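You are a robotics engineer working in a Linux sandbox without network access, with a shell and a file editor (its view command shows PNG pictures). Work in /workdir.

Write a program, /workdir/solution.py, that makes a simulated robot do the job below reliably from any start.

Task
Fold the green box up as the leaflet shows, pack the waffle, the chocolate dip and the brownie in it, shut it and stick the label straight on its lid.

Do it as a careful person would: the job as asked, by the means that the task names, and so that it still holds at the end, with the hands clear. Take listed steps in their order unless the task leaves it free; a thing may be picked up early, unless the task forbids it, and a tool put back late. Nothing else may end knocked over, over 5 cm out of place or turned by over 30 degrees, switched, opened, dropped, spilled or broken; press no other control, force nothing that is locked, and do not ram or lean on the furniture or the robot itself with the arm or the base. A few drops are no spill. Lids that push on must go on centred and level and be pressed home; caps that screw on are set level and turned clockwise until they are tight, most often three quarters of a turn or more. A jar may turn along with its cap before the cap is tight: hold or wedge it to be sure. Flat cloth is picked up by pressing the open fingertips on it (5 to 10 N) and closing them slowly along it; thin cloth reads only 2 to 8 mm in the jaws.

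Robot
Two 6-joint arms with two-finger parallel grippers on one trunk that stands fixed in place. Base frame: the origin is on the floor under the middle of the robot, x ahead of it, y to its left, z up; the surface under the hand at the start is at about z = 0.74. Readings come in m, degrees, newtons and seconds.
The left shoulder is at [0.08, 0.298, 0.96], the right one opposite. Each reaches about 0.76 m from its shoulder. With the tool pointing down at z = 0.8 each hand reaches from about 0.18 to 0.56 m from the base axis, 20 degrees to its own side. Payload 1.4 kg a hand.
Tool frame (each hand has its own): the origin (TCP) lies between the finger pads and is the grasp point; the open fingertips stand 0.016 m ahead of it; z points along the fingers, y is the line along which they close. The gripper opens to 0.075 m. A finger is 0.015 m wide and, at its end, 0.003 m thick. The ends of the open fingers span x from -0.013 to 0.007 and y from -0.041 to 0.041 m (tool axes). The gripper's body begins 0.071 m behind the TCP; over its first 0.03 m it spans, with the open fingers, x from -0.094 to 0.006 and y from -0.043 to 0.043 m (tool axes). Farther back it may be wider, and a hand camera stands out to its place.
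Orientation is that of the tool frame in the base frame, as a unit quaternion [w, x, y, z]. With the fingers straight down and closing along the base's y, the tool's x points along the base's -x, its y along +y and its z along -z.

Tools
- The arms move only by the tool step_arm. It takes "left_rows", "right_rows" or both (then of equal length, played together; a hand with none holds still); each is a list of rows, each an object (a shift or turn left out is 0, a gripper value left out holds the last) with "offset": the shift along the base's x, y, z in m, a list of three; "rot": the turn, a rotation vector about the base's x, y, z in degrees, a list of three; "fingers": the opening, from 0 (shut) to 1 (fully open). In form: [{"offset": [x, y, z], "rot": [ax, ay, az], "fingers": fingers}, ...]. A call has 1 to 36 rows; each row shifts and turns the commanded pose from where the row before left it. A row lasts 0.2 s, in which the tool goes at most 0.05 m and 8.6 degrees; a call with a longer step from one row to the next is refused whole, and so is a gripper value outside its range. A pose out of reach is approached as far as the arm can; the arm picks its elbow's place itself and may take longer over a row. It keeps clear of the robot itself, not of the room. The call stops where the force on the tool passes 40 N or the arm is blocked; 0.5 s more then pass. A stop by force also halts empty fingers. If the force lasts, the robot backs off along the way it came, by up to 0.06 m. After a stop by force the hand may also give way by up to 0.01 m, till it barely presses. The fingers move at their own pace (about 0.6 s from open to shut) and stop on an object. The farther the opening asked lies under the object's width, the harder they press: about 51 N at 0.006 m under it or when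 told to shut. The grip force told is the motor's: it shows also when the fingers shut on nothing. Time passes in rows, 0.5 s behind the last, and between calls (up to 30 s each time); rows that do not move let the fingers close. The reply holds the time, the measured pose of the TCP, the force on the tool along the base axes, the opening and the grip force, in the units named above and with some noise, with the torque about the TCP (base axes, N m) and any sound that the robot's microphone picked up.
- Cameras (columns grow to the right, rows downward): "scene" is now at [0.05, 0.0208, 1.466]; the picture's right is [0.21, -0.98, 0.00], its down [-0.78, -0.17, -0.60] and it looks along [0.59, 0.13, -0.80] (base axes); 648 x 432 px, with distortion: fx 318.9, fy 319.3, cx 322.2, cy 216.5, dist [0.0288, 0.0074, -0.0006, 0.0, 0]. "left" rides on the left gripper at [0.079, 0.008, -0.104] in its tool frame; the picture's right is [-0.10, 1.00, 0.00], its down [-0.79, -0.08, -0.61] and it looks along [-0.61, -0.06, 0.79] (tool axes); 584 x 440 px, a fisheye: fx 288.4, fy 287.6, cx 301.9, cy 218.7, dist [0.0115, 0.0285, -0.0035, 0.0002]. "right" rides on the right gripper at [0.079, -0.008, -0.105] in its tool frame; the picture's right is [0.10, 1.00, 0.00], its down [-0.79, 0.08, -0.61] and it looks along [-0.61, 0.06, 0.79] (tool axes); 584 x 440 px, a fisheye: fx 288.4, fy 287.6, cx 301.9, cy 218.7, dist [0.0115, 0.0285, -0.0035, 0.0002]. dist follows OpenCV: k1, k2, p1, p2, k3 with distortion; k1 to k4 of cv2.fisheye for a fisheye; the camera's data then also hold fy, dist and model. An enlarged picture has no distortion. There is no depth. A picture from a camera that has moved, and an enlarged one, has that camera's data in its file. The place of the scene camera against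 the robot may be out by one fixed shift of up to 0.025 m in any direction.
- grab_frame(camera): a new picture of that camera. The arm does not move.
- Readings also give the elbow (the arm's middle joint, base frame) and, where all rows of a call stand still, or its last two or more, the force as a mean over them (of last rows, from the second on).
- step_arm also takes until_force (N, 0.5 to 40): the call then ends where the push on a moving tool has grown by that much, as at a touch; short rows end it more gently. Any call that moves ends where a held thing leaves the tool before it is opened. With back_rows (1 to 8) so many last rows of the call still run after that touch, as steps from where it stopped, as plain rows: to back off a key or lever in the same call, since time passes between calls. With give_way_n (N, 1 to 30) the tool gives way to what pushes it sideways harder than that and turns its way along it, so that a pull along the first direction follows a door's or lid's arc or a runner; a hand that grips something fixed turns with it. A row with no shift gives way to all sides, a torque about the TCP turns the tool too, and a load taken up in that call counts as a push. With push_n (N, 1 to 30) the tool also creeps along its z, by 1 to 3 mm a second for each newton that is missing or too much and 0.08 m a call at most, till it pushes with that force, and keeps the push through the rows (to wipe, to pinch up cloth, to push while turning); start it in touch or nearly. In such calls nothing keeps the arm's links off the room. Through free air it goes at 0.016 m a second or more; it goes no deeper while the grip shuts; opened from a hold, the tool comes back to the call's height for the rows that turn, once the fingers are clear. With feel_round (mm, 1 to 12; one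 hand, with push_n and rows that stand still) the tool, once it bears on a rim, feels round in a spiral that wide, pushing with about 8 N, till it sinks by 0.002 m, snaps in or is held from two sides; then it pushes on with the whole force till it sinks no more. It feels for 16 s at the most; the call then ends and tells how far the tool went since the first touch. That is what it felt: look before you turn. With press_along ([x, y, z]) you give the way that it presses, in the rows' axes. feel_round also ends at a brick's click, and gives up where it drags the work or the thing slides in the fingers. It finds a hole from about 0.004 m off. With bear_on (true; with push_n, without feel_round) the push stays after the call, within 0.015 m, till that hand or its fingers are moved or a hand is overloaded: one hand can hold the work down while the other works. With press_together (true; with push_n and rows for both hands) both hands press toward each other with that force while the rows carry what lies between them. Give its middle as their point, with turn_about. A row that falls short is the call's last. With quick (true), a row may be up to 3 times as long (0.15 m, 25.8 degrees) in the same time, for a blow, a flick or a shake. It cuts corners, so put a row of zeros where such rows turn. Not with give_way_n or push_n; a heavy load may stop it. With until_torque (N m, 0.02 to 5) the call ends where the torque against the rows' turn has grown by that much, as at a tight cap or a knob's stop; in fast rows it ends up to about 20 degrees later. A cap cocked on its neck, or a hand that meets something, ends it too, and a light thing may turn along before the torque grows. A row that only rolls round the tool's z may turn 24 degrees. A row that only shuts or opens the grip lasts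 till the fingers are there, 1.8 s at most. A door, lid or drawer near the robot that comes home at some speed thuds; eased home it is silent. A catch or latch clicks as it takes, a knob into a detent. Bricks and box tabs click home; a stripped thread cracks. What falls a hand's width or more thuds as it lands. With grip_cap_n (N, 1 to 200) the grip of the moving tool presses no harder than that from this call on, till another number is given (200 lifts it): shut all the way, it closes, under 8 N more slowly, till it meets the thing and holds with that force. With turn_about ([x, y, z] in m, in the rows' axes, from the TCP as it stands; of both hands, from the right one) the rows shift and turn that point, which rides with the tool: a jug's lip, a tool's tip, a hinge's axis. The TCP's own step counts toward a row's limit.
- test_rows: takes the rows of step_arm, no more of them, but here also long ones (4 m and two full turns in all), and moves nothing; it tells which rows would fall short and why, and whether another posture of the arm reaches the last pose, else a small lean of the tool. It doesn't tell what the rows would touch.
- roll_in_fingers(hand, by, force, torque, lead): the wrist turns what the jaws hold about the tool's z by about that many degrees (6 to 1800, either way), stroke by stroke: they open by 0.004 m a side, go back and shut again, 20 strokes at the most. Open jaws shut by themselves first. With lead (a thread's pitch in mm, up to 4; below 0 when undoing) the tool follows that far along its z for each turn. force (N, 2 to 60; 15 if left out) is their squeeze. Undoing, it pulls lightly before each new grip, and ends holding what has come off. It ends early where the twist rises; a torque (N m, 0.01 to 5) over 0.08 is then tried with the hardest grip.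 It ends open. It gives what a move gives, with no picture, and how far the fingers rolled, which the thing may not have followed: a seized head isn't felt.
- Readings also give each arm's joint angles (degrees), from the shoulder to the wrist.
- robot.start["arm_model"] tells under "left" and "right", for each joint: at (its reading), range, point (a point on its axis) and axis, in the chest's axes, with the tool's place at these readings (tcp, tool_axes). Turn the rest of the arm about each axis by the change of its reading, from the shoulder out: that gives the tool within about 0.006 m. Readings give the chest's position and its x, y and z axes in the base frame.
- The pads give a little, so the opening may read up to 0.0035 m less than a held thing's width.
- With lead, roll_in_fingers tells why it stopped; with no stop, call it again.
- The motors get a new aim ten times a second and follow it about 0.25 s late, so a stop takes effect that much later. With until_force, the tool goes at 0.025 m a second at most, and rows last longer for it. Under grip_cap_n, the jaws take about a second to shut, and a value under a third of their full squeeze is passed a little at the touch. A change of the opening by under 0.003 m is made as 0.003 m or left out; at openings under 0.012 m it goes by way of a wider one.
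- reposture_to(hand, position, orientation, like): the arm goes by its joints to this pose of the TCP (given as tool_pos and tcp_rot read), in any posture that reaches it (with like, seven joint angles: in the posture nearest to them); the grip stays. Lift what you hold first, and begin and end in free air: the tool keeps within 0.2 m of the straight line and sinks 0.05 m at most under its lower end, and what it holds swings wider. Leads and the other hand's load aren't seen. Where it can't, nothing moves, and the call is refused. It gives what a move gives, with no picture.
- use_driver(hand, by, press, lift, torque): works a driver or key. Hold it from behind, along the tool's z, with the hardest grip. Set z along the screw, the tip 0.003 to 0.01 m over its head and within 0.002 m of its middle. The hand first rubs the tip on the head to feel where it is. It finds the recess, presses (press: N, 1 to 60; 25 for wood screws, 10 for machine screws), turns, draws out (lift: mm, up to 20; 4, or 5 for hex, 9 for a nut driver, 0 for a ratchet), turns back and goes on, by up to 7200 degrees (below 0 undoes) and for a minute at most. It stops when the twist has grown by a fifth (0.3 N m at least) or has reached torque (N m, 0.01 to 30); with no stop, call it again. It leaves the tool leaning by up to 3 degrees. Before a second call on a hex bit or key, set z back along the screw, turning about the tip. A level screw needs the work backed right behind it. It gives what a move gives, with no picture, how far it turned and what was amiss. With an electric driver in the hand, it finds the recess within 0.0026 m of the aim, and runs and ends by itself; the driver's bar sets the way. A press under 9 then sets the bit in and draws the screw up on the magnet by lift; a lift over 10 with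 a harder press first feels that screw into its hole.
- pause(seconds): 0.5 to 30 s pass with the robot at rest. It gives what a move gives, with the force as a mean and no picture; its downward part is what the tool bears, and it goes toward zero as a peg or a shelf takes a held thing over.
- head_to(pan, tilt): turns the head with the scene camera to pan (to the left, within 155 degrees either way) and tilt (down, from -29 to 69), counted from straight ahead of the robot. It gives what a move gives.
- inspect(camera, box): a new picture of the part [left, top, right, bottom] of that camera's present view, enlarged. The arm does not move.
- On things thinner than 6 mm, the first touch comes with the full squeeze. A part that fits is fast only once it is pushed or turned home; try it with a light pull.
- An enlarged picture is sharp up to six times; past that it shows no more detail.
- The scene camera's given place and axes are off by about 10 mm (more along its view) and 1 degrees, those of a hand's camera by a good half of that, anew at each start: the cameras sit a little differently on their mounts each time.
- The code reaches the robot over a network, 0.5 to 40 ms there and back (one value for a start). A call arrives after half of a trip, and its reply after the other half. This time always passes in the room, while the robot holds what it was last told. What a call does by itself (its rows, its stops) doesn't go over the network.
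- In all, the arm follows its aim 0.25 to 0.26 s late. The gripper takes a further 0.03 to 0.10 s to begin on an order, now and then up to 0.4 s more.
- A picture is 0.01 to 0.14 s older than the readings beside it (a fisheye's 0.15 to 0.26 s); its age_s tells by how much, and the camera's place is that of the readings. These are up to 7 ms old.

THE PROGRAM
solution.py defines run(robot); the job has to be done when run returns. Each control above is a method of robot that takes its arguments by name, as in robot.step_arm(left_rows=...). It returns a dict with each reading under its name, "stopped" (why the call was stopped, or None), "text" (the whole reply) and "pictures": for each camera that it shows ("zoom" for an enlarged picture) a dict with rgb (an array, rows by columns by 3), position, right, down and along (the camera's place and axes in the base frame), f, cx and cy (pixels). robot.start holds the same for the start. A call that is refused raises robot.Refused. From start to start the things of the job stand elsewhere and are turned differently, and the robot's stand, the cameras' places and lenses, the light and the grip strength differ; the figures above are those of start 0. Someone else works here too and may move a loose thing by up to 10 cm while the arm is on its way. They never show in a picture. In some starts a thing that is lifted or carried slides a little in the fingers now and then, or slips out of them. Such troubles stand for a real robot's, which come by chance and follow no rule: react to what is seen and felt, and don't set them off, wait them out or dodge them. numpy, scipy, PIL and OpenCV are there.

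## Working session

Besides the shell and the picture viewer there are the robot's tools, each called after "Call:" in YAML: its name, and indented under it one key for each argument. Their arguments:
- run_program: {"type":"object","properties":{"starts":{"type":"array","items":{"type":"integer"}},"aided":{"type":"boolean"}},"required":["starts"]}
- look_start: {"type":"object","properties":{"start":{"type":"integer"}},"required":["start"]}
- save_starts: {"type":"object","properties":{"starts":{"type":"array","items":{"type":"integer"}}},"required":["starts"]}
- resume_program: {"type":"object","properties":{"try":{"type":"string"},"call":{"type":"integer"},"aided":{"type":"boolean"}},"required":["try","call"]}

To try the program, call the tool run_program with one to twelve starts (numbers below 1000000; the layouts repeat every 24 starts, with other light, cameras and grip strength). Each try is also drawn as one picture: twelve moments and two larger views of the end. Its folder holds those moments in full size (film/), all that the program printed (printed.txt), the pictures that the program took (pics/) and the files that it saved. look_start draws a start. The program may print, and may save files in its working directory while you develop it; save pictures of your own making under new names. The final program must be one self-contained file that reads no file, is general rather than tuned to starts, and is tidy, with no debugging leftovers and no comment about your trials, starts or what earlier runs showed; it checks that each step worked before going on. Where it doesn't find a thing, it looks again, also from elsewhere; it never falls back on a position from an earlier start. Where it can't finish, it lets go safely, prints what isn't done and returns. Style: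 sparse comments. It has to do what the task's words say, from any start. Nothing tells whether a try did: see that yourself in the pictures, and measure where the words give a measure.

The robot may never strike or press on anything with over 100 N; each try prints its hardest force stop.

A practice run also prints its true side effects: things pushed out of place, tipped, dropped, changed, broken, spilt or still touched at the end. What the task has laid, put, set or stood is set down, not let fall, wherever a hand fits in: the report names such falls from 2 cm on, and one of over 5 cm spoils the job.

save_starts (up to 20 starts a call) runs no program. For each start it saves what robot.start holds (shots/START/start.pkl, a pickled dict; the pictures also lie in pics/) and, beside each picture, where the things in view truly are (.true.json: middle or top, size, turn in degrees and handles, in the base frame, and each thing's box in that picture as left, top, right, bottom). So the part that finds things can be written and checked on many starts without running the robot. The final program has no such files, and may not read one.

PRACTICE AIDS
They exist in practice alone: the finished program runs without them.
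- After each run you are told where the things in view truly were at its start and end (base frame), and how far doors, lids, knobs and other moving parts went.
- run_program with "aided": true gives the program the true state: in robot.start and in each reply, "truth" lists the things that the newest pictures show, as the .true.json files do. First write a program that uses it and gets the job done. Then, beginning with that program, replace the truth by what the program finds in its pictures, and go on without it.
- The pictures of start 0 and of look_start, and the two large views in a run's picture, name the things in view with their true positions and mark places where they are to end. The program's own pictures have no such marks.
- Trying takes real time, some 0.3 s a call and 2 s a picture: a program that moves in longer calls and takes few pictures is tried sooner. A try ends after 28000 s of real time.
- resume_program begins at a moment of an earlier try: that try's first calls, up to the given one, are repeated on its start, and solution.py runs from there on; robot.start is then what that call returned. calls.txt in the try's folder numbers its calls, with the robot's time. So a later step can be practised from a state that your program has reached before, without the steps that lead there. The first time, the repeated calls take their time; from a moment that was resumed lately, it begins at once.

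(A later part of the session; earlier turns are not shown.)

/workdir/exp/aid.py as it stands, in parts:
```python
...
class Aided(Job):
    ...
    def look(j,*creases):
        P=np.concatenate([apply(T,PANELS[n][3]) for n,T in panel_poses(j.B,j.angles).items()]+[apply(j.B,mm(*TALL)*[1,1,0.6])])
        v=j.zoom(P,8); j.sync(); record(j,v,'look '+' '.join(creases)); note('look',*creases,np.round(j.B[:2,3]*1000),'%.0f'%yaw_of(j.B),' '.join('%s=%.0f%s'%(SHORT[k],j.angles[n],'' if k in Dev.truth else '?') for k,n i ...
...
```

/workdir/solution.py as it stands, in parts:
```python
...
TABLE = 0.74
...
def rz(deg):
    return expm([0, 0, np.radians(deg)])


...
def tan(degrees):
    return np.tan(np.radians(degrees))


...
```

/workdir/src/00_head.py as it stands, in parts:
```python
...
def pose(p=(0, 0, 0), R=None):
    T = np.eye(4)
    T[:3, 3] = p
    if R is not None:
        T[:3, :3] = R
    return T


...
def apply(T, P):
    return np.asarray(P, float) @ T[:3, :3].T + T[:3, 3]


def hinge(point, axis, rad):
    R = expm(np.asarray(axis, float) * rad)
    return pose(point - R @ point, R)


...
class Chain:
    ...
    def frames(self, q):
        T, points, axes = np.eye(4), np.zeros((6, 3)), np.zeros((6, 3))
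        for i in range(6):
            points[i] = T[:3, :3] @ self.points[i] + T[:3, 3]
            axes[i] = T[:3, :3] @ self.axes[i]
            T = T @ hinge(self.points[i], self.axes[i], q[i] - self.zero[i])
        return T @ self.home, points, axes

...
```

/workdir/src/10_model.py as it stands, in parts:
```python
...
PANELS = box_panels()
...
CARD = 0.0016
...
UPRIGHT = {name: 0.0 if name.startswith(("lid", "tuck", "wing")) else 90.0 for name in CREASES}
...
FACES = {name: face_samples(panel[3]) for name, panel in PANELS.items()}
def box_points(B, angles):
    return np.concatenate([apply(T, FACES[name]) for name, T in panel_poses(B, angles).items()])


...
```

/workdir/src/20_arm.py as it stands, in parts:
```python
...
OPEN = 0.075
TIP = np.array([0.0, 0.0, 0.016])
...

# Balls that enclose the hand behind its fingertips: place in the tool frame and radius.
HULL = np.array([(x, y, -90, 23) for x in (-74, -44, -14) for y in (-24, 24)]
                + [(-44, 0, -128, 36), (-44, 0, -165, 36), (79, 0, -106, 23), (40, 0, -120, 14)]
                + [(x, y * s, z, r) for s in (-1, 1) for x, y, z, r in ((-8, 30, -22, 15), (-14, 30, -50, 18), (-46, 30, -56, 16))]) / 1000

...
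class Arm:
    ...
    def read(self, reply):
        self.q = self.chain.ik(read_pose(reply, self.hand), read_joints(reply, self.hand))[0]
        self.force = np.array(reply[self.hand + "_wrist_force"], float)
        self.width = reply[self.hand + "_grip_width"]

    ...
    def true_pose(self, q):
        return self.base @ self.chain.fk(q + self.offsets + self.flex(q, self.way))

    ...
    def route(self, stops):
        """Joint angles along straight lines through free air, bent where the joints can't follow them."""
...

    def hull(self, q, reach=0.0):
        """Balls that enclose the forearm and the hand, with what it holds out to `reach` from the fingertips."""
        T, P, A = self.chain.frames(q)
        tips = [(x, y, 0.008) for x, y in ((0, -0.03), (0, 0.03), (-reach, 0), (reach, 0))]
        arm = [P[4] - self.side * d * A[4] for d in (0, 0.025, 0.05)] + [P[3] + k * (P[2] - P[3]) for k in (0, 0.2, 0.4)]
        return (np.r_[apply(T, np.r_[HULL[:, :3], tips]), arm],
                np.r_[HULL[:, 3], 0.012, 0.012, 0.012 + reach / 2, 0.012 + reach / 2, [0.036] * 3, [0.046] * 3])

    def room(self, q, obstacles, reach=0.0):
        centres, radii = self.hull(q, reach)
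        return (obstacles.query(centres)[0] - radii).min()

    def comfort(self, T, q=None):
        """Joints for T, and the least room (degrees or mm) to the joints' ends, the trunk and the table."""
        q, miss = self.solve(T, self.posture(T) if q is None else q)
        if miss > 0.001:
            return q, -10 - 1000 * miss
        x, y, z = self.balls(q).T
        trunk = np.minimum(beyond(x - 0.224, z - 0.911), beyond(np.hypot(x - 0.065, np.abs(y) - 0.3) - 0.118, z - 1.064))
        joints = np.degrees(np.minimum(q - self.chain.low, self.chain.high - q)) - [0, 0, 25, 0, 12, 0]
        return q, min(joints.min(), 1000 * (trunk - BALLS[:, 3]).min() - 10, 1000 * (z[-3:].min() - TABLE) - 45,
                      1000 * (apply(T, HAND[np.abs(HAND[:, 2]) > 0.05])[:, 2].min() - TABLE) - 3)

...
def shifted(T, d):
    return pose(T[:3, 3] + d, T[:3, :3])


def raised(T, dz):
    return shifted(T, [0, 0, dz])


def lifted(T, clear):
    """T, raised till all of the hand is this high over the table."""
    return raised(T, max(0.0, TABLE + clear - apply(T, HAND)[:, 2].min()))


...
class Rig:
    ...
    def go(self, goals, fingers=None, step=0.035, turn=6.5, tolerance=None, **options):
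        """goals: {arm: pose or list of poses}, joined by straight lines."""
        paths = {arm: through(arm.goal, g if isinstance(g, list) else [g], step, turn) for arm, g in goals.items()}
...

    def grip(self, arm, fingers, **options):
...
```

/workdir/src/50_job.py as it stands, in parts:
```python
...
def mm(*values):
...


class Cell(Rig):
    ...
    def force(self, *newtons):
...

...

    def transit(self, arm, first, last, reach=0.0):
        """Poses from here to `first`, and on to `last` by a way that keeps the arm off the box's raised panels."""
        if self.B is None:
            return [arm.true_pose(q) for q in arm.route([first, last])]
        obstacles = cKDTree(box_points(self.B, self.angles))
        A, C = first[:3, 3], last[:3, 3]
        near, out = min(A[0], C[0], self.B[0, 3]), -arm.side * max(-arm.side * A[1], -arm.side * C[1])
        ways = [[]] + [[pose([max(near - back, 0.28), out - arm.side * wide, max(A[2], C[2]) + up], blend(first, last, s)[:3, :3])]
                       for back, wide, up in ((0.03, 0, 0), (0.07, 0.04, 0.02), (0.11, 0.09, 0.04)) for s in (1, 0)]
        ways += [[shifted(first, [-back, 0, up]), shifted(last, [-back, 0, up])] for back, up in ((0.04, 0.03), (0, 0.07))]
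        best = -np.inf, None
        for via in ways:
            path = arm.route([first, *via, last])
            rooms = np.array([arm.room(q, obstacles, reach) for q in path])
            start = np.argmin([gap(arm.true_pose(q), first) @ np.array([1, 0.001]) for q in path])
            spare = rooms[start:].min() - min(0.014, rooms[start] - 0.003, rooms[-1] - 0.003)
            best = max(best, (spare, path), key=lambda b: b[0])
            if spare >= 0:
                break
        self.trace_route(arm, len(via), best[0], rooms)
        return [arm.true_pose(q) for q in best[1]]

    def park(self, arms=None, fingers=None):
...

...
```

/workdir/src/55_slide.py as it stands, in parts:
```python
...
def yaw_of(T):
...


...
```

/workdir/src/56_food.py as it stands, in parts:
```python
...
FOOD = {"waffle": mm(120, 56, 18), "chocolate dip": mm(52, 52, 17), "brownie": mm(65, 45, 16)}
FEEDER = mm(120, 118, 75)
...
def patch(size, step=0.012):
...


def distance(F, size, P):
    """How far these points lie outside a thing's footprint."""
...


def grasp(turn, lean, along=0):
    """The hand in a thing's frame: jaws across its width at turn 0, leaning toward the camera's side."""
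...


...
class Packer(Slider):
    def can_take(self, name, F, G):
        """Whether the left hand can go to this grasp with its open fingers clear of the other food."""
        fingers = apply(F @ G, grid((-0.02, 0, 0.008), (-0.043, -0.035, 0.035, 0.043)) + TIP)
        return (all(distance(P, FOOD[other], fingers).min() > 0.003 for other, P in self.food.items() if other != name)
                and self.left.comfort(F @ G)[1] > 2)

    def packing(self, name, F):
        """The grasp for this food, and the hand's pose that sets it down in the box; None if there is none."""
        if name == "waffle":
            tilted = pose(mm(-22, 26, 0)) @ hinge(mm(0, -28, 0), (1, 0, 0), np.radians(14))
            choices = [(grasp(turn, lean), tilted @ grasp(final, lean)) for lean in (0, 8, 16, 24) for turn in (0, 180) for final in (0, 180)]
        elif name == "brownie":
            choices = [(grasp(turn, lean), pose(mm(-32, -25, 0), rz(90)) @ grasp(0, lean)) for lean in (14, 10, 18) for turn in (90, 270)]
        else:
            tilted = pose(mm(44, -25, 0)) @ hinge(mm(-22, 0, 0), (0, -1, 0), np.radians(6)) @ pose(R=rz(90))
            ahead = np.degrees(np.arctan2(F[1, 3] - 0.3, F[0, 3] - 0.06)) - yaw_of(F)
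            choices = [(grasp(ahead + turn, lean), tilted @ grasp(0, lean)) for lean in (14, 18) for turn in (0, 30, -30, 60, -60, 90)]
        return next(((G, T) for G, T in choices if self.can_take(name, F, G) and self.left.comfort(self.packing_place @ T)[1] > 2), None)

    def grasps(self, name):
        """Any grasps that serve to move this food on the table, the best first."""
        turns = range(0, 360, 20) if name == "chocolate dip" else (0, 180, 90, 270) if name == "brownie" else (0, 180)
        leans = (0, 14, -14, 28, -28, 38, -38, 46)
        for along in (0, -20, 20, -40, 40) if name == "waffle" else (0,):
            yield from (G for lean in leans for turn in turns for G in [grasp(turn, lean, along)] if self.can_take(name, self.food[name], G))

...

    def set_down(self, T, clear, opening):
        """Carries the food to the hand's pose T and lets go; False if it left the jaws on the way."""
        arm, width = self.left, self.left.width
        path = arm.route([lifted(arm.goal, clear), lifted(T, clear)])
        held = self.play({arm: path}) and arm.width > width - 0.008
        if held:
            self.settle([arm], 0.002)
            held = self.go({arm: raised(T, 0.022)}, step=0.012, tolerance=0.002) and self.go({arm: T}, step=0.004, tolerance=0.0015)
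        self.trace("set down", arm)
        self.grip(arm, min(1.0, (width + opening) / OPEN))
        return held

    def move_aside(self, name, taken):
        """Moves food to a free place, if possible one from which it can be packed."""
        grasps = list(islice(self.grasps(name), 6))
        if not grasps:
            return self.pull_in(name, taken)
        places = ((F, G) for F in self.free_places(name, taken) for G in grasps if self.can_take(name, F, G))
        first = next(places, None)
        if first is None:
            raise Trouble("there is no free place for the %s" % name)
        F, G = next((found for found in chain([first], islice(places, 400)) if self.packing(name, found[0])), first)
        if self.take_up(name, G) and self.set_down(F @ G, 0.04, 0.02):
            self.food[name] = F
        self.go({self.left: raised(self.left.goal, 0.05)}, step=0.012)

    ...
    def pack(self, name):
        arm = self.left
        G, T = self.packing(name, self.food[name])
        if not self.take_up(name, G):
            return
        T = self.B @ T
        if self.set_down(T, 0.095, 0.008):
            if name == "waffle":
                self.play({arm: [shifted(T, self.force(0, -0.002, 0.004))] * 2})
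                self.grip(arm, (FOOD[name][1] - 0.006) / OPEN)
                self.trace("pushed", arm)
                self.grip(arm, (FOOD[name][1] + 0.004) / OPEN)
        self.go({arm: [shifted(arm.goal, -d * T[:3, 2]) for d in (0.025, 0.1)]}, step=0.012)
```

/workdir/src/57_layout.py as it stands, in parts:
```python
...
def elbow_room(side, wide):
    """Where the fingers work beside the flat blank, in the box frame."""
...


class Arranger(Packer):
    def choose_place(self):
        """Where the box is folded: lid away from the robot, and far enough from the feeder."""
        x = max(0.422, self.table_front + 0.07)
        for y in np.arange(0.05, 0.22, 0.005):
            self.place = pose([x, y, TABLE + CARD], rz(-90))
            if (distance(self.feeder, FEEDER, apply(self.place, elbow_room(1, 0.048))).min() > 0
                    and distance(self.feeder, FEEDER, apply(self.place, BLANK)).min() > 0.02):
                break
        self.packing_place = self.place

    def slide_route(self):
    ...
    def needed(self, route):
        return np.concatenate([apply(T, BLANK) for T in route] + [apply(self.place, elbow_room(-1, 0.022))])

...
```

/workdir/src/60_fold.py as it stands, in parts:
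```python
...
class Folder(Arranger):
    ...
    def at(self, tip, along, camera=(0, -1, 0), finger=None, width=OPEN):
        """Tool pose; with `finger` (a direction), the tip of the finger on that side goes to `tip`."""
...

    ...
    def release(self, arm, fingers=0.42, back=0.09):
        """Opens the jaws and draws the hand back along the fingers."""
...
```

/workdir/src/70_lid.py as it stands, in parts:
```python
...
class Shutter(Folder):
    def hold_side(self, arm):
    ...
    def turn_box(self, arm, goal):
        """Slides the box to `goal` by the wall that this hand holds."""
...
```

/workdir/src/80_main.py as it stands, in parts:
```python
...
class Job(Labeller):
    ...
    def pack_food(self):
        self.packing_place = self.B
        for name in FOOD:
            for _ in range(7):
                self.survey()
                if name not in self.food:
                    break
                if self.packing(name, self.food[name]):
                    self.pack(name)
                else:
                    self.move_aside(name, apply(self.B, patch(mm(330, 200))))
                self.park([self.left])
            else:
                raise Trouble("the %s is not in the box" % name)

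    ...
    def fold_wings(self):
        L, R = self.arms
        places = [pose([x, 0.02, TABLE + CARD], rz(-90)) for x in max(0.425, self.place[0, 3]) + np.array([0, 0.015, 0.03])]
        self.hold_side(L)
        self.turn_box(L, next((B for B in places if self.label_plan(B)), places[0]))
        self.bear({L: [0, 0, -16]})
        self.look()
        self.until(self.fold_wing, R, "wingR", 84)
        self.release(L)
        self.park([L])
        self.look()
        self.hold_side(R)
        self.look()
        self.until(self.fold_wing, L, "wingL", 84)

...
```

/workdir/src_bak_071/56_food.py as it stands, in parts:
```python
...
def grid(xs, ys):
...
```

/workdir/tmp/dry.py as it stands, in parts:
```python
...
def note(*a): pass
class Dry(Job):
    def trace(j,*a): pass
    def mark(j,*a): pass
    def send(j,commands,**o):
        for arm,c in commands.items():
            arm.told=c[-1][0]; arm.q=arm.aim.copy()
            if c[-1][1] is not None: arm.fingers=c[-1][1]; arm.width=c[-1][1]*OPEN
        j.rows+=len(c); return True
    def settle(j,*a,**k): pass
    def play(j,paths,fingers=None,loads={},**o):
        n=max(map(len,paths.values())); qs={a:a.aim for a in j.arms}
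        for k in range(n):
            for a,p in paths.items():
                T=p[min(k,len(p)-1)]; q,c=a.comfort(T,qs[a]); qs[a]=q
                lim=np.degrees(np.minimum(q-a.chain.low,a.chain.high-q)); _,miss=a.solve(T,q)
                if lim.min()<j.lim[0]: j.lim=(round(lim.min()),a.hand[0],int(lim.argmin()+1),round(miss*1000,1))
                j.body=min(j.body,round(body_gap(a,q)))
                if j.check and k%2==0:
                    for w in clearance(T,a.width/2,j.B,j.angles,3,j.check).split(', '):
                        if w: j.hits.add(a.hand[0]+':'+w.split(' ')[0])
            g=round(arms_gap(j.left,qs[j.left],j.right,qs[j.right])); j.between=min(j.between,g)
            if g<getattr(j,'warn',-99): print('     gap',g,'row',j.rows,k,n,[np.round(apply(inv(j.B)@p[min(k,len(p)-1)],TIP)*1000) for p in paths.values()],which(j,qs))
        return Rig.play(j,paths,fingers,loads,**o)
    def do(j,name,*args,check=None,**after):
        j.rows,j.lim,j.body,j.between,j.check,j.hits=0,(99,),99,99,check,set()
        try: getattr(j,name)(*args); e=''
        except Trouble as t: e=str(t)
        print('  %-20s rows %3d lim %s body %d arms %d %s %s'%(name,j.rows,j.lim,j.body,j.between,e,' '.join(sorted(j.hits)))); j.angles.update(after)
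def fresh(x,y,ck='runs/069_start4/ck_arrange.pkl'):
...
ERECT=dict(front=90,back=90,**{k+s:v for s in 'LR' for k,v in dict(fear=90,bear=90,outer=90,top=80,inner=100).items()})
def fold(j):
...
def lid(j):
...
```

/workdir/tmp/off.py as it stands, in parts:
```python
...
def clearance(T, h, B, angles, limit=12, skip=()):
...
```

```bash
cd /workdir && cat > tmp/p1.py <<'E'
exec(open('/workdir/tmp/dry.py').read())
j=fresh(.422,.05); L=j.left
for x,y in ((.422,.05),(.43,.06),(.422,.12),(.422,.2),(.44,.05)):
    B=pose([x,y,TABLE+CARD],rz(-90)); P=box_points(B,UPRIGHT); lid=cKDTree(P[P[:,2]>TABLE+.08]); print(x,y)
    for tilt in (14,18,22,26):
        o=''
        for lean in (0,8,16,24):
            for final in (0,180):
                T=B@pose(mm(-22,27,0))@hinge(mm(0,-28,0),(1,0,0),np.radians(tilt))@grasp(final,lean)
                q,c=L.comfort(T); o+=' %d/%d: %s'%(lean,final,'%3.0f,%3.0f'%(c,1000*L.room(q,lid)) if c>-5 else '  -    ')
        print('  waffle',tilt,o)
    for name,F in (('brownie',pose(mm(-32,-25,0),rz(90))),('dip',pose(mm(44,-25,0))@hinge(mm(-22,0,0),(0,-1,0),np.radians(6))@pose(R=rz(90)))):
        o=''
        for lean in (10,14,18,22):
            T=B@F@grasp(0,lean); q,c=L.comfort(T); o+=' %d: %3.0f,%3.0f'%(lean,c,1000*L.room(q,lid))
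            if x==.422 and y==.05: print('     ',name,lean,clearance(T,.031 if name=='dip' else .037,B,ERECT,8))
        print('  ',name,o)
E
python3 tmp/p1.py
```

```text
Traceback (most recent call last):
  File "/workdir/tmp/p1.py", line 2, in <module>
    j=fresh(.422,.05); L=j.left
  File "<string>", line 33, in fresh
  File "<string>", line 53, in park
  File "<string>", line 49, in transit
AttributeError: 'Dry' object has no attribute 'trace_route'. Did you mean: 'slide_route'?
```

```bash
cd /workdir && python3 - <<'E'
s=open('tmp/dry.py').read()
s=s.replace("    def mark(j,*a): pass\n","""    def mark(j,*a): pass
    def trace_route(j,arm,n,spare,rooms):
        if n or spare<0: print('     route',arm.hand,'via',n,'spare %.0f'%(spare*1000),'least %.0f'%(rooms.min()*1000))
""")
s=s.replace("                if j.check and k%2==0:","""                if k%2==0:
                    c_,r_=a.hull(q); d_,i_=tree.query(c_); d_=(d_-r_)*1000; d_[10:20]=99
                    if d_.min()<j.hull[0]: j.hull=(round(d_.min()),a.hand[0],int(d_.argmin()),OWN[i_[d_.argmin()]])
                if j.check and k%2==0:""")
s=s.replace("qs={a:a.aim for a in j.arms}\n","qs={a:a.aim for a in j.arms}; tree=cKDTree(box_points(j.B,j.angles))\n")
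s=s.replace("class Dry(Job):","OWN=[n for n in PANELS for _ in FACES[n]]\nclass Dry(Job):\n    hull=(99,)")
s=s.replace("        try: getattr(j,name)(*args); e=''","        j.hull=(99,)\n        try: getattr(j,name)(*args); e=''")
s=s.replace("arms %d %s %s'%(name,j.rows,j.lim,j.body,j.between,e,","arms %d hull %s %s %s'%(name,j.rows,j.lim,j.body,j.between,j.hull,e,")
open('tmp/dry.py','w').write(s)
E
python3 tmp/p1.py
```

```text
0.422 0.05
  waffle 14  0/0:  54,-25 0/180:   4,-33 8/0:  53,-25 8/180:   -     16/0:  47,-25 16/180:   -     24/0:  41,-26 24/180:   -    
  waffle 18  0/0:  56,-10 0/180:   3,-18 8/0:  48,-10 8/180:   -     16/0:  42,-10 16/180:   -     24/0:  36,-10 24/180:   -    
  waffle 22  0/0:  51,  4 0/180:   3, -4 8/0:  44,  6 8/180:   -     16/0:  37,  6 16/180:   -     24/0:  32,  5 24/180:   -    
  waffle 26  0/0:  47, 19 0/180:   2, 11 8/0:  39, 19 8/180:   -     16/0:  33, 20 16/180:   -     24/0:  28, 20 24/180:   -    
      brownie 10 f-/table 5, f+/table 5
      brownie 14 f-/table 5, f+/table 5
      brownie 18 f-/table 5, f+/table 5
      brownie 22 f-/table 5, f-/front 5, f+/table 5, f+/front 5
   brownie  10:  53,-34 14:  48,-23 18:  43, -8 22:  39,  6
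      dip 10 f-/table 7, f+/table 7
      dip 14 f-/table 7, f+/table 7
      dip 18 f-/table 7, f+/table 7
      dip 22 f-/table 7, f-/front 6, f+/table 7, f+/front 5
   dip  10:  52,-31 14:  58,-17 18:  53, -2 22:  49, 13
0.43 0.06
  waffle 14  0/0:  54,-26 0/180:   5,-32 8/0:  53,-26 8/180:   2,-31 16/0:  47,-27 16/180:   -     24/0:  42,-28 24/180:   -    
  waffle 18  0/0:  56,-12 0/180:   5,-20 8/0:  48,-11 8/180:   1,-16 16/0:  42,-11 16/180:   -     24/0:  37,-12 24/180:   -    
  waffle 22  0/0:  51,  3 0/180:   5, -5 8/0:  44,  4 8/180:   -     16/0:  38,  5 16/180:   -     24/0:  33,  4 24/180:   -    
  waffle 26  0/0:  46, 17 0/180:   4, 10 8/0:  39, 20 8/180:   -     16/0:  33, 20 16/180:   -     24/0:  28, 20 24/180:   -    
   brownie  10:  53,-32 14:  49,-24 18:  44,-10 22:  39,  5
   dip  10:  52,-32 14:  58,-18 18:  53, -4 22:  49, 11
0.422 0.12
  waffle 14  0/0:  47,-30 0/180:  13,-33 8/0:  41,-30 8/180:   9,-34 16/0:  37,-31 16/180:   5,-33 24/0:  33,-32 24/180:   -    
  waffle 18  0/0:  42,-16 0/180:  13,-24 8/0:  37,-16 8/180:   9,-21 16/0:  32,-16 16/180:   4,-20 24/0:  29,-18 24/180:   -    
  waffle 22  0/0:  38, -2 0/180:  13, -9 8/0:  32, -1 8/180:   8, -7 16/0:  27, -1 16/180:   3, -5 24/0:  24, -2 24/180:   -    
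  waffle 26  0/0:  33, 13 0/180:  12,  6 8/0:  28, 15 8/180:   8,  8 16/0:  23, 15 16/180:   2, 10 24/0:  20, 14 24/180:   -    
   brownie  10:  42,-28 14:  38,-28 18:  33,-14 22:  28,  0
   dip  10:  49,-32 14:  45,-23 18:  40, -9 22:  36,  6
0.422 0.2
  waffle 14  0/0:  36,-32 0/180:  26,-30 8/0:  33,-33 8/180:  21,-30 16/0:  31,-31 16/180:  17,-32 24/0:  29,-31 24/180:  12,-33
  waffle 18  0/0:  31,-23 0/180:  25,-27 8/0:  28,-22 8/180:  21,-26 16/0:  26,-23 16/180:  16,-25 24/0:  24,-24 24/180:  11,-25
  waffle 22  0/0:  27, -9 0/180:  21,-13 8/0:  23, -7 8/180:  21,-11 16/0:  21, -7 16/180:  16,-10 24/0:  20, -9 24/180:  10,-11
  waffle 26  0/0:  22,  6 0/180:  16,  2 8/0:  19,  8 8/180:  17,  4 16/0:  16,  8 16/180:  16,  4 24/0:  15,  7 24/180:  10,  4
   brownie  10:  35,-24 14:  30,-33 18:  26,-19 22:  21, -5
   dip  10:  39,-27 14:  34,-30 18:  29,-16 22:  25, -1
0.44 0.05
  waffle 14  0/0:  52,-26 0/180:   5,-32 8/0:  58,-26 8/180:   1,-30 16/0:  51,-26 16/180:   -     24/0:  46,-28 24/180:   -    
  waffle 18  0/0:  58,-12 0/180:   4,-19 8/0:  53,-11 8/180:   -     16/0:  46,-11 16/180:   -     24/0:  41,-12 24/180:   -    
  waffle 22  0/0:  56,  3 0/180:   4, -5 8/0:  48,  5 8/180:   -     16/0:  42,  5 16/180:   -     24/0:  36,  4 24/180:   -    
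  waffle 26  0/0:  51, 17 0/180:   4, 10 8/0:  44, 20 8/180:   -     16/0:  37, 20 16/180:   -     24/0:  32, 20 24/180:   -    
   brownie  10:  52,-32 14:  53,-24 18:  48, -9 22:  43,  5
   dip  10:  50,-31 14:  56,-18 18:  58, -4 22:  53, 11
```

```bash
cd /workdir && cat > tmp/p1.py <<'E'
exec(open('/workdir/tmp/dry.py').read())
j=fresh(.422,.05); L=j.left
for x,y in ((.425,.02),(.425,.12),(.425,-.04)):
  for yaw in (-45,-60,-75,-90,-120,-150,-165,-180,-200):
    B=pose([x,y,TABLE+CARD],rz(yaw)); P=box_points(B,UPRIGHT); lid=cKDTree(P[P[:,2]>TABLE+.08]); o='%.2f %4d'%(y,yaw)
    for tilt in (18,24):
            for final in (0,180):
                T=B@pose(mm(-22,27,0))@hinge(mm(0,-28,0),(1,0,0),np.radians(tilt))@grasp(final,0)
                q,c=L.comfort(T); o+=' w%d/%d: %s'%(tilt,final,'%3.0f,%3.0f'%(c,1000*L.room(q,lid)) if c>-5 else '  -    ')
    for name,F in (('b',pose(mm(-32,-25,0),rz(90))),('d',pose(mm(44,-25,0))@hinge(mm(-22,0,0),(0,-1,0),np.radians(6))@pose(R=rz(90)))):
        for lean in (18,22):
            T=B@F@grasp(0,lean); q,c=L.comfort(T); o+=' %s%d: %3.0f,%3.0f'%(name,lean,c,1000*L.room(q,lid))
    print(o)
E
python3 tmp/p1.py
```

```text
0.02  -45 w18/0:  33,  9 w18/180:   -     w24/0:  33, 13 w24/180:   -     b18:  35, 23 b22:  33, 31 d18:  34, 23 d22:  33, 31
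0.02  -60 w18/0:  41,  9 w18/180:   -     w24/0:  44, 14 w24/180:   -     b18:  50, 23 b22:  50, 32 d18:  47, 23 d22:  48, 32
0.02  -75 w18/0:  49, 10 w18/180:   -     w24/0:  55, 16 w24/180:   -     b18:  52, 11 b22:  49, 26 d18:  54, 18 d22:  58, 32
0.02  -90 w18/0:  55, -8 w18/180:   -     w24/0:  57, 14 w24/180:   -     b18:  50, -6 b22:  45,  9 d18:  59,  0 d22:  57, 15
0.02 -120 w18/0:  35,-27 w18/180:  32,-28 w24/0:  35, -5 w24/180:  32, -6 b18:  51,-22 b22:  46, -7 d18:  53,-20 d22:  48, -5
0.02 -150 w18/0:   4,-23 w18/180:  56, -4 w24/0:   4, -1 w24/180:  59, 12 b18:  59,-12 b22:  54,  3 d18:  52,-17 d22:  46, -2
0.02 -165 w18/0:   -     w18/180:  46, 13 w24/0:   -     w24/180:  54, 23 b18:  53,  1 b22:  59, 16 d18:  53, -5 d22:  48,  9
0.02 -180 w18/0:   -     w18/180:  36, 14 w24/0:   -     w24/180:  43, 22 b18:  46, 22 b22:  50, 33 d18:  50, 13 d22:  53, 28
0.02 -200 w18/0:   -     w18/180:  20, 14 w24/0:   -     w24/180:  24, 20 b18:  35, 24 b22:  36, 33 d18:  39, 24 d22:  37, 33
0.12  -45 w18/0:  49, 10 w18/180:   -     w24/0:  51, 16 w24/180:   -     b18:  40, 24 b22:  39, 33 d18:  44, 24 d22:  43, 32
0.12  -60 w18/0:  52, 11 w18/180:   -     w24/0:  48, 18 w24/180:   -     b18:  36, 18 b22:  34, 33 d18:  50, 24 d22:  47, 33
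0.12  -75 w18/0:  47, -3 w18/180:   -     w24/0:  41, 19 w24/180:   -     b18:  34, -2 b22:  31, 14 d18:  45,  5 d22:  41, 20
0.12  -90 w18/0:  43,-17 w18/180:  13,-24 w24/0:  36,  5 w24/180:  13, -2 b18:  34,-14 b22:  29,  0 d18:  41, -9 d22:  36,  6
0.12 -120 w18/0:  24,-28 w18/180:  41,-26 w24/0:  24, -6 w24/180:  33, -4 b18:  37,-21 b22:  32, -6 d18:  36,-22 d22:  31, -7
0.12 -150 w18/0:   -     w18/180:  54,  8 w24/0:   -     w24/180:  48, 23 b18:  46, -2 b22:  41, 13 d18:  36, -9 d22:  32,  6
0.12 -165 w18/0:   -     w18/180:  52, 14 w24/0:   -     w24/180:  55, 23 b18:  51, 17 b22:  48, 32 d18:  39,  8 d22:  35, 23
0.12 -180 w18/0:   -     w18/180:  45, 13 w24/0:   -     w24/180:  48, 22 b18:  45, 24 b22:  44, 33 d18:  42, 25 d22:  41, 33
0.12 -200 w18/0:   -     w18/180:  34, 13 w24/0:   -     w24/180:  34, 20 b18:  25, 24 b22:  24, 32 d18:  25, 23 d22:  23, 32
-0.04  -45 w18/0:  11,  8 w18/180:   -     w24/0:   9, 11 w24/180:   -     b18:  29, 22 b22:  27, 31 d18:  15, 22 d22:  14, 31
-0.04  -60 w18/0:  23,  9 w18/180:   -     w24/0:  27, 13 w24/180:   -     b18:  41, 23 b22:  42, 31 d18:  27, 23 d22:  29, 31
-0.04  -75 w18/0:  33,  9 w18/180:   -     w24/0:  39, 14 w24/180:   -     b18:  48, 19 b22:  52, 32 d18:  37, 23 d22:  41, 31
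-0.04  -90 w18/0:  41, -3 w18/180:   -     w24/0:  49, 15 w24/180:   -     b18:  54, -0 b22:  59, 14 d18:  44,  5 d22:  49, 20
-0.04 -120 w18/0:  40,-25 w18/180:  26,-28 w24/0:  41, -4 w24/180:  26, -6 b18:  59,-21 b22:  58, -6 d18:  55,-18 d22:  61, -3
-0.04 -150 w18/0:  10,-25 w18/180:  43,-13 w24/0:  10, -4 w24/180:  53,  5 b18:  51,-16 b22:  58, -1 d18:  56,-19 d22:  59, -5
-0.04 -165 w18/0:   -     w18/180:  31,  9 w24/0:   -     w24/180:  42, 22 b18:  45, -5 b22:  51, 10 d18:  52,-10 d22:  58,  4
-0.04 -180 w18/0:   -     w18/180:  16, 15 w24/0:   -     w24/180:  27, 21 b18:  36, 14 b22:  42, 28 d18:  46,  6 d22:  51, 20
-0.04 -200 w18/0:   -     w18/180:   -     w24/0:   -     w24/180:   -     b18:  22, 25 b22:  25, 33 d18:  35, 25 d22:  37, 33
```

```bash
cd /workdir && python3 - <<'E'
def sub(f,a,b,n=1):
    s=open(f).read(); assert s.count(a)>=1,(f,a); open(f,'w').write(s.replace(a,b,n))
s=open('src/20_arm.py').read()
a=s.index('    def hull(self'); b=s.index('    def comfort(')
s=s[:a]+'''    def hull(self, q):
        """Centres and radii of balls that enclose the hand and the forearm."""
        T, P, A = self.chain.frames(q)
        arm = [P[4] - self.side * d * A[4] for d in (0, 0.025, 0.05)] + [P[3] + k * (P[2] - P[3]) for k in (0, 0.2, 0.4)]
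        return np.r_[apply(T, HULL[:, :3]), arm], np.r_[HULL[:, 3], [0.036] * 3, [0.046] * 3]

    def room(self, q, obstacles):
        centres, radii = self.hull(q)
        return (obstacles.query(centres)[0] - radii).min()

'''+s[b:]
s=s.replace("# Balls that enclose the hand behind its fingertips:","# Balls that enclose the hand:").replace("((-8, 30, -22, 15), (-14, 30, -50, 18), (-46, 30, -56, 16))]) / 1000","((0, 30, 6, 12), (-8, 30, -22, 15), (-14, 30, -50, 18), (-46, 30, -56, 16))]) / 1000")
open('src/20_arm.py','w').write(s)
sub('src/50_job.py','last, reach=0.0):','last):'); sub('src/50_job.py','obstacles, reach)','obstacles)')
sub('tmp/dry.py','d_[10:20]=99','d_[10:18]=99')
E
cat > tmp/p1.py <<'E'
exec(open('/workdir/tmp/dry.py').read())
j=fresh(.422,.05); L=j.left
for x in (.41,.43,.45,.47):
  for y in (.06,.1,.14):
   for yaw in (-168,-180):
    B=pose([x,y,TABLE+CARD],rz(yaw)); P=box_points(B,UPRIGHT); lid=cKDTree(P[P[:,2]>TABLE+.08]); o='%.2f %.2f %4d'%(x,y,yaw)
    j.B=B
    for lean in (42,32):
        q,c=L.comfort(j.at((-99.5,-22,45),(0,tan(lean),-1))); o+=' hold%d %3.0f,%3.0f'%(lean,c,1000*L.room(q,lid))
        q,c=L.comfort(j.at((-99.5,-22,100),(0,tan(lean),-1))); o+=' (%3.0f)'%c
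    for lean in (0,16):
        T=B@pose(mm(-22,27,0))@hinge(mm(0,-28,0),(1,0,0),np.radians(20))@grasp(180,lean)
        q,c=L.comfort(T); o+=' w%d: %s'%(lean,'%3.0f,%3.0f'%(c,1000*L.room(q,lid)) if c>-5 else '  -    ')
    for name,F in (('b',pose(mm(-32,-25,0),rz(90))),('d',pose(mm(44,-25,0))@hinge(mm(-22,0,0),(0,-1,0),np.radians(6))@pose(R=rz(90)))):
        for lean in (14,18):
            T=B@F@grasp(0,lean); q,c=L.comfort(T); o+=' %s%d: %3.0f,%3.0f'%(name,lean,c,1000*L.room(q,lid))
    print(o)
E
python3 tmp/p1.py
```

```text
0.41 0.06 -168 hold42  39, 77 ( 39) hold32  49, 55 ( 44) w0:  54, 17 w16:  45, 12 b14:  52, -4 b18:  55, 10 d14:  47,-13 d18:  43,  2
0.41 0.06 -180 hold42  36, 77 ( 36) hold32  42, 55 ( 32) w0:  47, 17 w16:  48, 18 b14:  48, 13 b18:  51, 25 d14:  48,  2 d18:  46, 17
0.41 0.10 -168 hold42  38, 76 ( 38) hold32  47, 54 ( 42) w0:  55, 17 w16:  39, 18 b14:  53,  3 b18:  50, 17 d14:  41, -7 d18:  37,  7
0.41 0.10 -180 hold42  35, 76 ( 35) hold32  41, 54 ( 31) w0:  49, 16 w16:  43, 17 b14:  50, 16 b18:  49, 24 d14:  43,  9 d18:  40, 24
0.41 0.14 -168 hold42  36, 76 ( 36) hold32  46, 54 ( 40) w0:  55, 17 w16:  36, 18 b14:  49, 10 b18:  46, 25 d14:  36, -1 d18:  33, 14
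0.41 0.14 -180 hold42  33, 76 ( 31) hold32  36, 54 ( 29) w0:  49, 16 w16:  39, 17 b14:  45, 16 b18:  43, 24 d14:  38, 16 d18:  36, 24
0.43 0.06 -168 hold42  39, 77 ( 39) hold32  48, 55 ( 40) w0:  50, 17 w16:  50, 14 b14:  49, -2 b18:  53, 11 d14:  51,-12 d18:  48,  3
0.43 0.06 -180 hold42  36, 77 ( 35) hold32  36, 55 ( 27) w0:  43, 17 w16:  54, 18 b14:  44, 15 b18:  48, 25 d14:  47,  4 d18:  50, 19
0.43 0.10 -168 hold42  37, 76 ( 37) hold32  47, 54 ( 39) w0:  52, 17 w16:  45, 18 b14:  51,  4 b18:  55, 18 d14:  46, -6 d18:  43,  9
0.43 0.10 -180 hold42  35, 76 ( 31) hold32  36, 54 ( 26) w0:  44, 16 w16:  49, 17 b14:  46, 16 b18:  48, 24 d14:  48, 11 d18:  46, 25
0.43 0.14 -168 hold42  36, 76 ( 36) hold32  46, 54 ( 37) w0:  52, 17 w16:  41, 18 b14:  52, 12 b18:  52, 25 d14:  42,  1 d18:  39, 16
0.43 0.14 -180 hold42  33, 76 ( 27) hold32  34, 54 ( 24) w0:  45, 16 w16:  45, 17 b14:  44, 16 b18:  42, 24 d14:  44, 16 d18:  42, 24
0.45 0.06 -168 hold42  39, 77 ( 39) hold32  42, 55 ( 36) w0:  44, 17 w16:  56, 15 b14:  45, -1 b18:  50, 13 d14:  48,-10 d18:  53,  5
0.45 0.06 -180 hold42  33, 77 ( 27) hold32  25, 55 ( 16) w0:  35, 17 w16:  60, 18 b14:  40, 17 b18:  44, 25 d14:  44,  6 d18:  47, 21
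0.45 0.10 -168 hold42  37, 77 ( 37) hold32  45, 54 ( 35) w0:  48, 17 w16:  51, 18 b14:  47,  6 b18:  51, 20 d14:  50, -4 d18:  49, 10
0.45 0.10 -180 hold42  35, 76 ( 26) hold32  30, 54 ( 20) w0:  40, 16 w16:  55, 17 b14:  43, 16 b18:  45, 24 d14:  45, 13 d18:  48, 25
0.45 0.14 -168 hold42  36, 76 ( 36) hold32  42, 54 ( 33) w0:  48, 17 w16:  47, 18 b14:  48, 13 b18:  52, 25 d14:  48,  2 d18:  45, 17
0.45 0.14 -180 hold42  32, 76 ( 22) hold32  29, 54 ( 19) w0:  41, 16 w16:  51, 17 b14:  43, 16 b18:  42, 24 d14:  45, 16 d18:  44, 24
0.47 0.06 -168 hold42  39, 77 ( 38) hold32  32, 55 ( 25) w0:  35, 17 w16:  60, 16 b14:  41,  1 b18:  46, 15 d14:  45, -8 d18:  50,  6
0.47 0.06 -180 hold42  20, 77 ( 11) hold32   8, 55 (-15) w0:  24, 17 w16:  56, 18 b14:  36, 17 b18:  39, 25 d14:  40,  8 d18:  44, 23
0.47 0.10 -168 hold42  37, 77 ( 37) hold32  36, 55 ( 29) w0:  41, 17 w16:  57, 18 b14:  43,  7 b18:  47, 21 d14:  47, -3 d18:  51, 12
0.47 0.10 -180 hold42  23, 76 ( 14) hold32  16, 54 (  3) w0:  31, 17 w16:  60, 17 b14:  38, 16 b18:  41, 24 d14:  42, 14 d18:  44, 25
0.47 0.14 -168 hold42  36, 76 ( 36) hold32  37, 54 ( 28) w0:  44, 17 w16:  53, 18 b14:  45, 14 b18:  48, 25 d14:  47,  4 d18:  51, 19
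0.47 0.14 -180 hold42  23, 76 ( 15) hold32  19, 54 (  8) w0:  36, 16 w16:  57, 17 b14:  40, 16 b18:  41, 24 d14:  43, 16 d18:  43, 24
```

```bash
cd /workdir && python3 - <<'E'
def sub(f,a,b,n=1):
    s=open(f).read(); assert s.count(a)>=1,(f,a); open(f,'w').write(s.replace(a,b,n))
sub('src/50_job.py','''        if self.B is None:
            return [arm.true_pose(q) for q in arm.route([first, last])]
        obstacles = cKDTree(box_points(self.B, self.angles))
''','''        if self.B is None:
            return [arm.true_pose(q) for q in arm.route([first, last])]
        obstacles = self.obstacles()
''')
sub('src/50_job.py','''    def transit(''','''    def obstacles(self):
        return cKDTree(box_points(self.B, self.angles))

    def transit(''')
s=open('src/56_food.py').read()
a=s.index('    def can_take('); b=s.index('    def grasps(')
s=s[:a]+'''    def can_take(self, name, F, G):
        """Whether the left hand can go to this grasp, clear of the box and with its open fingers clear of the other food."""
        fingers = apply(F @ G, grid((-0.02, 0, 0.008), (-0.043, -0.035, 0.035, 0.043)) + TIP)
        if any(distance(P, FOOD[other], fingers).min() < 0.003 for other, P in self.food.items() if other != name):
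            return False
        q, ease = self.left.comfort(F @ G)
        return ease > 2 and self.left.room(q, self.obstacles()) > 0.004

    def packing(self, name, F):
        """A grasp for this food at F, and the hand's pose in the box frame that sets it down; None if there is none.

        The hand has to lean toward the box's front, so that its wrist stays off the upright lid."""
        if name == "waffle":
            tilted = pose(mm(-22, 27, 0)) @ hinge(mm(0, -28, 0), (1, 0, 0), np.radians(18))
            choices = [(grasp(turn, lean), tilted @ grasp(180, lean)) for lean in (0, 8, 16, 24) for turn in (0, 180)]
        elif name == "brownie":
            choices = [(grasp(turn, lean), pose(mm(-32, -25, 0), rz(90)) @ grasp(0, lean)) for lean in (17, 21) for turn in (90, 270)]
        else:
            tilted = pose(mm(44, -25, 0)) @ hinge(mm(-22, 0, 0), (0, -1, 0), np.radians(6)) @ pose(R=rz(90))
            ahead = np.degrees(np.arctan2(F[1, 3] - 0.3, F[0, 3] - 0.06)) - yaw_of(F)
            choices = [(grasp(ahead + turn, lean), tilted @ grasp(0, lean)) for lean in (17, 21) for turn in (0, -30, 30, -60, 60, -90, 90)]
        return next(((G, T) for G, T in choices if self.can_take(name, F, G)), None)

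'''+s[b:]
a=s.index('    def set_down('); b=s.index('    def move_aside(')
s=s[:a]+'''    def set_down(self, T, clear, opening, back=np.zeros(3)):
        """Carries the food to the hand's pose T, coming down from `back` of it, and lets go; False if it was lost on the way."""
        arm, width = self.left, self.left.width
        held = self.play({arm: self.transit(arm, lifted(arm.goal, clear), lifted(shifted(T, back), clear))}) and arm.width > width - 0.008
        if held:
            self.settle([arm], 0.002)
            held = (self.go({arm: raised(shifted(T, back / 4), 0.022)}, step=0.012, tolerance=0.002)
                    and self.go({arm: T}, step=0.004, tolerance=0.0015))
        self.trace("set down", arm)
        self.grip(arm, min(1.0, (width + opening) / OPEN))
        return held

'''+s[b:]
s=s.replace("if self.set_down(T, 0.095, 0.008):","if self.set_down(T, 0.095, 0.008, self.force(0, -0.02 * (name == \"waffle\"), 0)):")
s=s.replace("self.go({arm: [shifted(arm.goal, -d * T[:3, 2]) for d in (0.025, 0.1)]}, step=0.012)","self.go({arm: [shifted(arm.goal, -0.02 * T[:3, 2]), raised(shifted(arm.goal, -0.04 * T[:3, 2]), 0.06)]}, step=0.012)")
open('src/56_food.py','w').write(s)
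sub('src/57_layout.py',"        self.packing_place = self.place\n","        self.packing_place = pose([max(0.43, self.table_front + 0.09), 0.1, TABLE + CARD], rz(-181))\n")
sub('src/57_layout.py',"+ [apply(self.place, elbow_room(-1, 0.022))])","\n                              + [apply(self.place, elbow_room(-1, 0.022)), apply(self.packing_place, patch(mm(260, 200), 0.03))])")
sub('src/80_main.py','''        self.packing_place = self.B
        for name in FOOD:''','''        self.hold_side(self.left)
        self.turn_box(self.left, self.packing_place)
        self.release(self.left)
        self.park()
        self.look()
        self.mark("turned")
        for name in FOOD:''')
sub('src/80_main.py',"patch(mm(330, 200))","patch(mm(260, 200), 0.03)")
sub('src/80_main.py','''        places = [pose([x, 0.02, TABLE + CARD], rz(-90)) for x''','''        y = max(0.02, apply(self.feeder, patch(FEEDER, 1))[:, 1].max() + 0.16)
        places = [pose([x, y, TABLE + CARD], rz(-90)) for x''')
E
cat > tmp/t6.py <<'E'
exec(open('/workdir/tmp/dry.py').read())
j=fresh(.422,.05); fold(j); L,R=j.arms; j.angles.update(ERECT); X=('x',)
j.do('release',R); j.do('release',L); j.do('park',check=X)
j.do('hold_side',L); j.do('turn_box',L,pose([.43,.1,TABLE+CARD],rz(-181))); j.do('release',L); j.do('park',[L],check=X)
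j.do('hold_side',L,); j.do('turn_box',L,pose([.425,.02,TABLE+CARD],rz(-90))); j.do('release',L); lid(j)
E
time python3 tmp/t6.py
```

```text
  hold                 rows  30 lim (8, 'r', 4, np.float64(0.0)) body 73 arms 99 hull (61, 'r', 0, 'back')  
  crease_back_ear      rows  76 lim (7, 'l', 4, np.float64(0.0)) body 96 arms 36 hull (83, 'l', 5, 'bearL')  
  park                 rows  13 lim (5, 'l', 4, np.float64(0.0)) body 91 arms 81 hull (99,)  
  lift_front_ear       rows  48 lim (8, 'l', 4, np.float64(0.0)) body 60 arms 99 hull (80, 'l', 1, 'outerL')  
  park                 rows  11 lim (8, 'l', 4, np.float64(0.0)) body 60 arms 99 hull (99,)  
  lift_front_wall      rows  60 lim (6, 'l', 4, np.float64(0.0)) body 34 arms 99 hull (28, 'l', 1, 'innerL')  
  park                 rows  11 lim (7, 'l', 4, np.float64(0.0)) body 80 arms 99 hull (99,)  
  flatten_front_ear    rows  37 lim (8, 'l', 4, np.float64(0.0)) body 55 arms 99 hull (51, 'l', 4, 'fearL')  
  park                 rows  12 lim (8, 'l', 4, np.float64(0.0)) body 64 arms 99 hull (99,)  
  overbend_front_wall  rows  82 lim (8, 'l', 4, np.float64(0.0)) body 6 arms 1 hull (74, 'l', 1, 'front')  
  park                 rows  19 lim (8, 'l', 4, np.float64(0.0)) body 61 arms 65 hull (99,)  
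  crease_front_ear     rows  59 lim (8, 'l', 4, np.float64(0.0)) body 26 arms 47 hull (30, 'l', 0, 'bearL')  
  park                 rows  11 lim (8, 'l', 4, np.float64(0.0)) body 76 arms 99 hull (99,)  
  lift_side            rows  87 lim (8, 'l', 4, np.float64(0.0)) body 93 arms 62 hull (69, 'l', 0, 'bearL')  
  park                 rows   9 lim (8, 'l', 4, np.float64(0.0)) body 93 arms 99 hull (99,)  
  let_go               rows   7 lim (36, 'r', 4, np.float64(0.0)) body 99 arms 99 hull (25, 'r', 8, 'front')  
  park                 rows  16 lim (8, 'r', 4, np.float64(0.0)) body 78 arms 99 hull (99,)  
  hold                 rows  28 lim (8, 'l', 4, np.float64(0.0)) body 61 arms 99 hull (12, 'l', 5, 'fearL')  
  crease_back_ear      rows  78 lim (8, 'r', 4, np.float64(0.0)) body 85 arms 5 hull (34, 'r', 8, 'front')  
  park                 rows  15 lim (8, 'r', 4, np.float64(0.0)) body 99 arms 55 hull (99,)  
  crease_front_ear     rows  61 lim (8, 'r', 4, np.float64(0.0)) body 38 arms 37 hull (31, 'r', 1, 'bearR')  
  park                 rows  13 lim (8, 'r', 4, np.float64(0.0)) body 72 arms 90 hull (99,)  
  lift_side            rows  89 lim (8, 'r', 4, np.float64(0.0)) body 80 arms 36 hull (71, 'r', 1, 'bearR')  
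  park                 rows  11 lim (8, 'r', 4, np.float64(0.0)) body 82 arms 99 hull (99,)  
  right_front_wall     rows  41 lim (8, 'r', 4, np.float64(0.0)) body 26 arms 35 hull (66, 'r', 5, 'front')  
  park                 rows  21 lim (8, 'r', 4, np.float64(0.0)) body 38 arms 45 hull (99,)  
  raise_back_wall      rows  56 lim (8, 'r', 4, np.float64(0.0)) body 81 arms -8 hull (16, 'r', 8, 'front')  
  park                 rows  12 lim (8, 'l', 4, np.float64(0.0)) body 45 arms 30 hull (84, 'l', 0, 'tuck')  
  roll_side            rows 106 lim (8, 'l', 4, np.float64(0.0)) body 97 arms -12 hull (-18, 'l', 20, 'tuck')  
  release              rows   8 lim (54, 'r', 5, np.float64(0.0)) body 89 arms 32 hull (18, 'r', 1, 'lid')  
  park                 rows  15 lim (8, 'r', 4, np.float64(0.0)) body 47 arms 49 hull (63, 'r', 1, 'tuck')  
  roll_side            rows 108 lim (8, 'r', 4, np.float64(0.0)) body 81 arms 35 hull (-10, 'r', 20, 'tuck')  
  release              rows   9 lim (48, 'r', 3, np.float64(0.0)) body 48 arms 68 hull (16, 'r', 4, 'outerR')  
  release              rows   9 lim (30, 'l', 3, np.float64(0.0)) body 50 arms 65 hull (12, 'l', 4, 'front')  
  park                 rows  14 lim (8, 'l', 4, np.float64(0.0)) body 35 arms 67 hull (99,)  
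  hold_side            rows  24 lim (8, 'l', 4, np.float64(0.0)) body 50 arms 99 hull (44, 'l', 4, 'front')  
  turn_box             rows  21 lim (36, 'l', 3, np.float64(0.0)) body 78 arms 99 hull (-19, 'l', 0, 'wingL')  
  release              rows   9 lim (20, 'l', 4, np.float64(0.0)) body 99 arms 99 hull (49, 'l', 4, 'front')  
  park                 rows  20 lim (8, 'l', 4, np.float64(0.0)) body 99 arms 99 hull (99,)  
  hold_side            rows  32 lim (8, 'l', 4, np.float64(0.0)) body 96 arms 99 hull (47, 'l', 4, 'front')  
  turn_box             rows  21 lim (38, 'l', 6, np.float64(0.0)) body 78 arms 99 hull (5, 'l', 20, 'tuck')  
  release              rows   9 lim (36, 'l', 3, np.float64(0.0)) body 23 arms 99 hull (49, 'l', 4, 'front')  
  hold_side            rows  16 lim (36, 'l', 3, np.float64(0.0)) body 23 arms 99 hull (45, 'l', 4, 'front')  
  swing_wing           rows  71 lim (8, 'r', 4, np.float64(0.0)) body 86 arms 41 hull (44, 'r', 1, 'tuck')  
  park                 rows  12 lim (8, 'r', 4, np.float64(0.0)) body 53 arms 99 hull (99,)  
  squeeze_wing         rows  56 lim (8, 'r', 4, np.float64(0.0)) body 93 arms 99 hull (14, 'r', 0, 'tuck')  
  park                 rows  19 lim (8, 'r', 4, np.float64(0.0)) body 88 arms 99 hull (99,)  
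  release              rows   9 lim (36, 'l', 3, np.float64(0.0)) body 22 arms 99 hull (48, 'l', 4, 'front')  
  park                 rows  12 lim (8, 'l', 4, np.float64(0.0)) body 26 arms 99 hull (99,)  
  hold_side            rows  26 lim (8, 'r', 4, np.float64(0.0)) body 47 arms 99 hull (26, 'r', 1, 'wingR')  
  swing_wing           rows  73 lim (8, 'l', 4, np.float64(0.0)) body 75 arms 42 hull (44, 'l', 0, 'tuck')  
  park                 rows  12 lim (8, 'l', 4, np.float64(0.0)) body 59 arms 99 hull (99,)  
  squeeze_wing         rows  56 lim (8, 'l', 4, np.float64(0.0)) body 98 arms 99 hull (13, 'l', 1, 'tuck')  
  park                 rows  19 lim (8, 'l', 4, np.float64(0.0)) body 95 arms 99 hull (99,)  
  swing_tuck           rows  56 lim (3, 'l', 4, np.float64(0.0)) body 55 arms 88 hull (44, 'l', 4, 'wingL')  
  release              rows   9 lim (44, 'r', 3, np.float64(0.0)) body 23 arms 87 hull (19, 'r', 1, 'tuck')  
  clasp_lid            rows  46 lim (1, 'l', 4, np.float64(0.9)) body 27 arms 62 hull (54, 'r', 8, 'lid')  
  park                 rows  25 lim (5, 'l', 3, np.float64(0.0)) body -7 arms 99 hull (89, 'l', 4, 'wingL')  
  lower_lid            rows  43 lim (18, 'r', 4, np.float64(0.0)) body 50 arms 99 hull (13, 'r', 4, 'tuck')  
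  park                 rows  18 lim (8, 'r', 4, np.float64(0.0)) body 55 arms 99 hull (99,)  
  press_lid            rows  35 lim (8, 'r', 4, np.float64(0.0)) body 63 arms 99 hull (75, 'r', 4, 'topR')  
real	0m17.969s
user	0m17.981s
sys	0m0.066s
```

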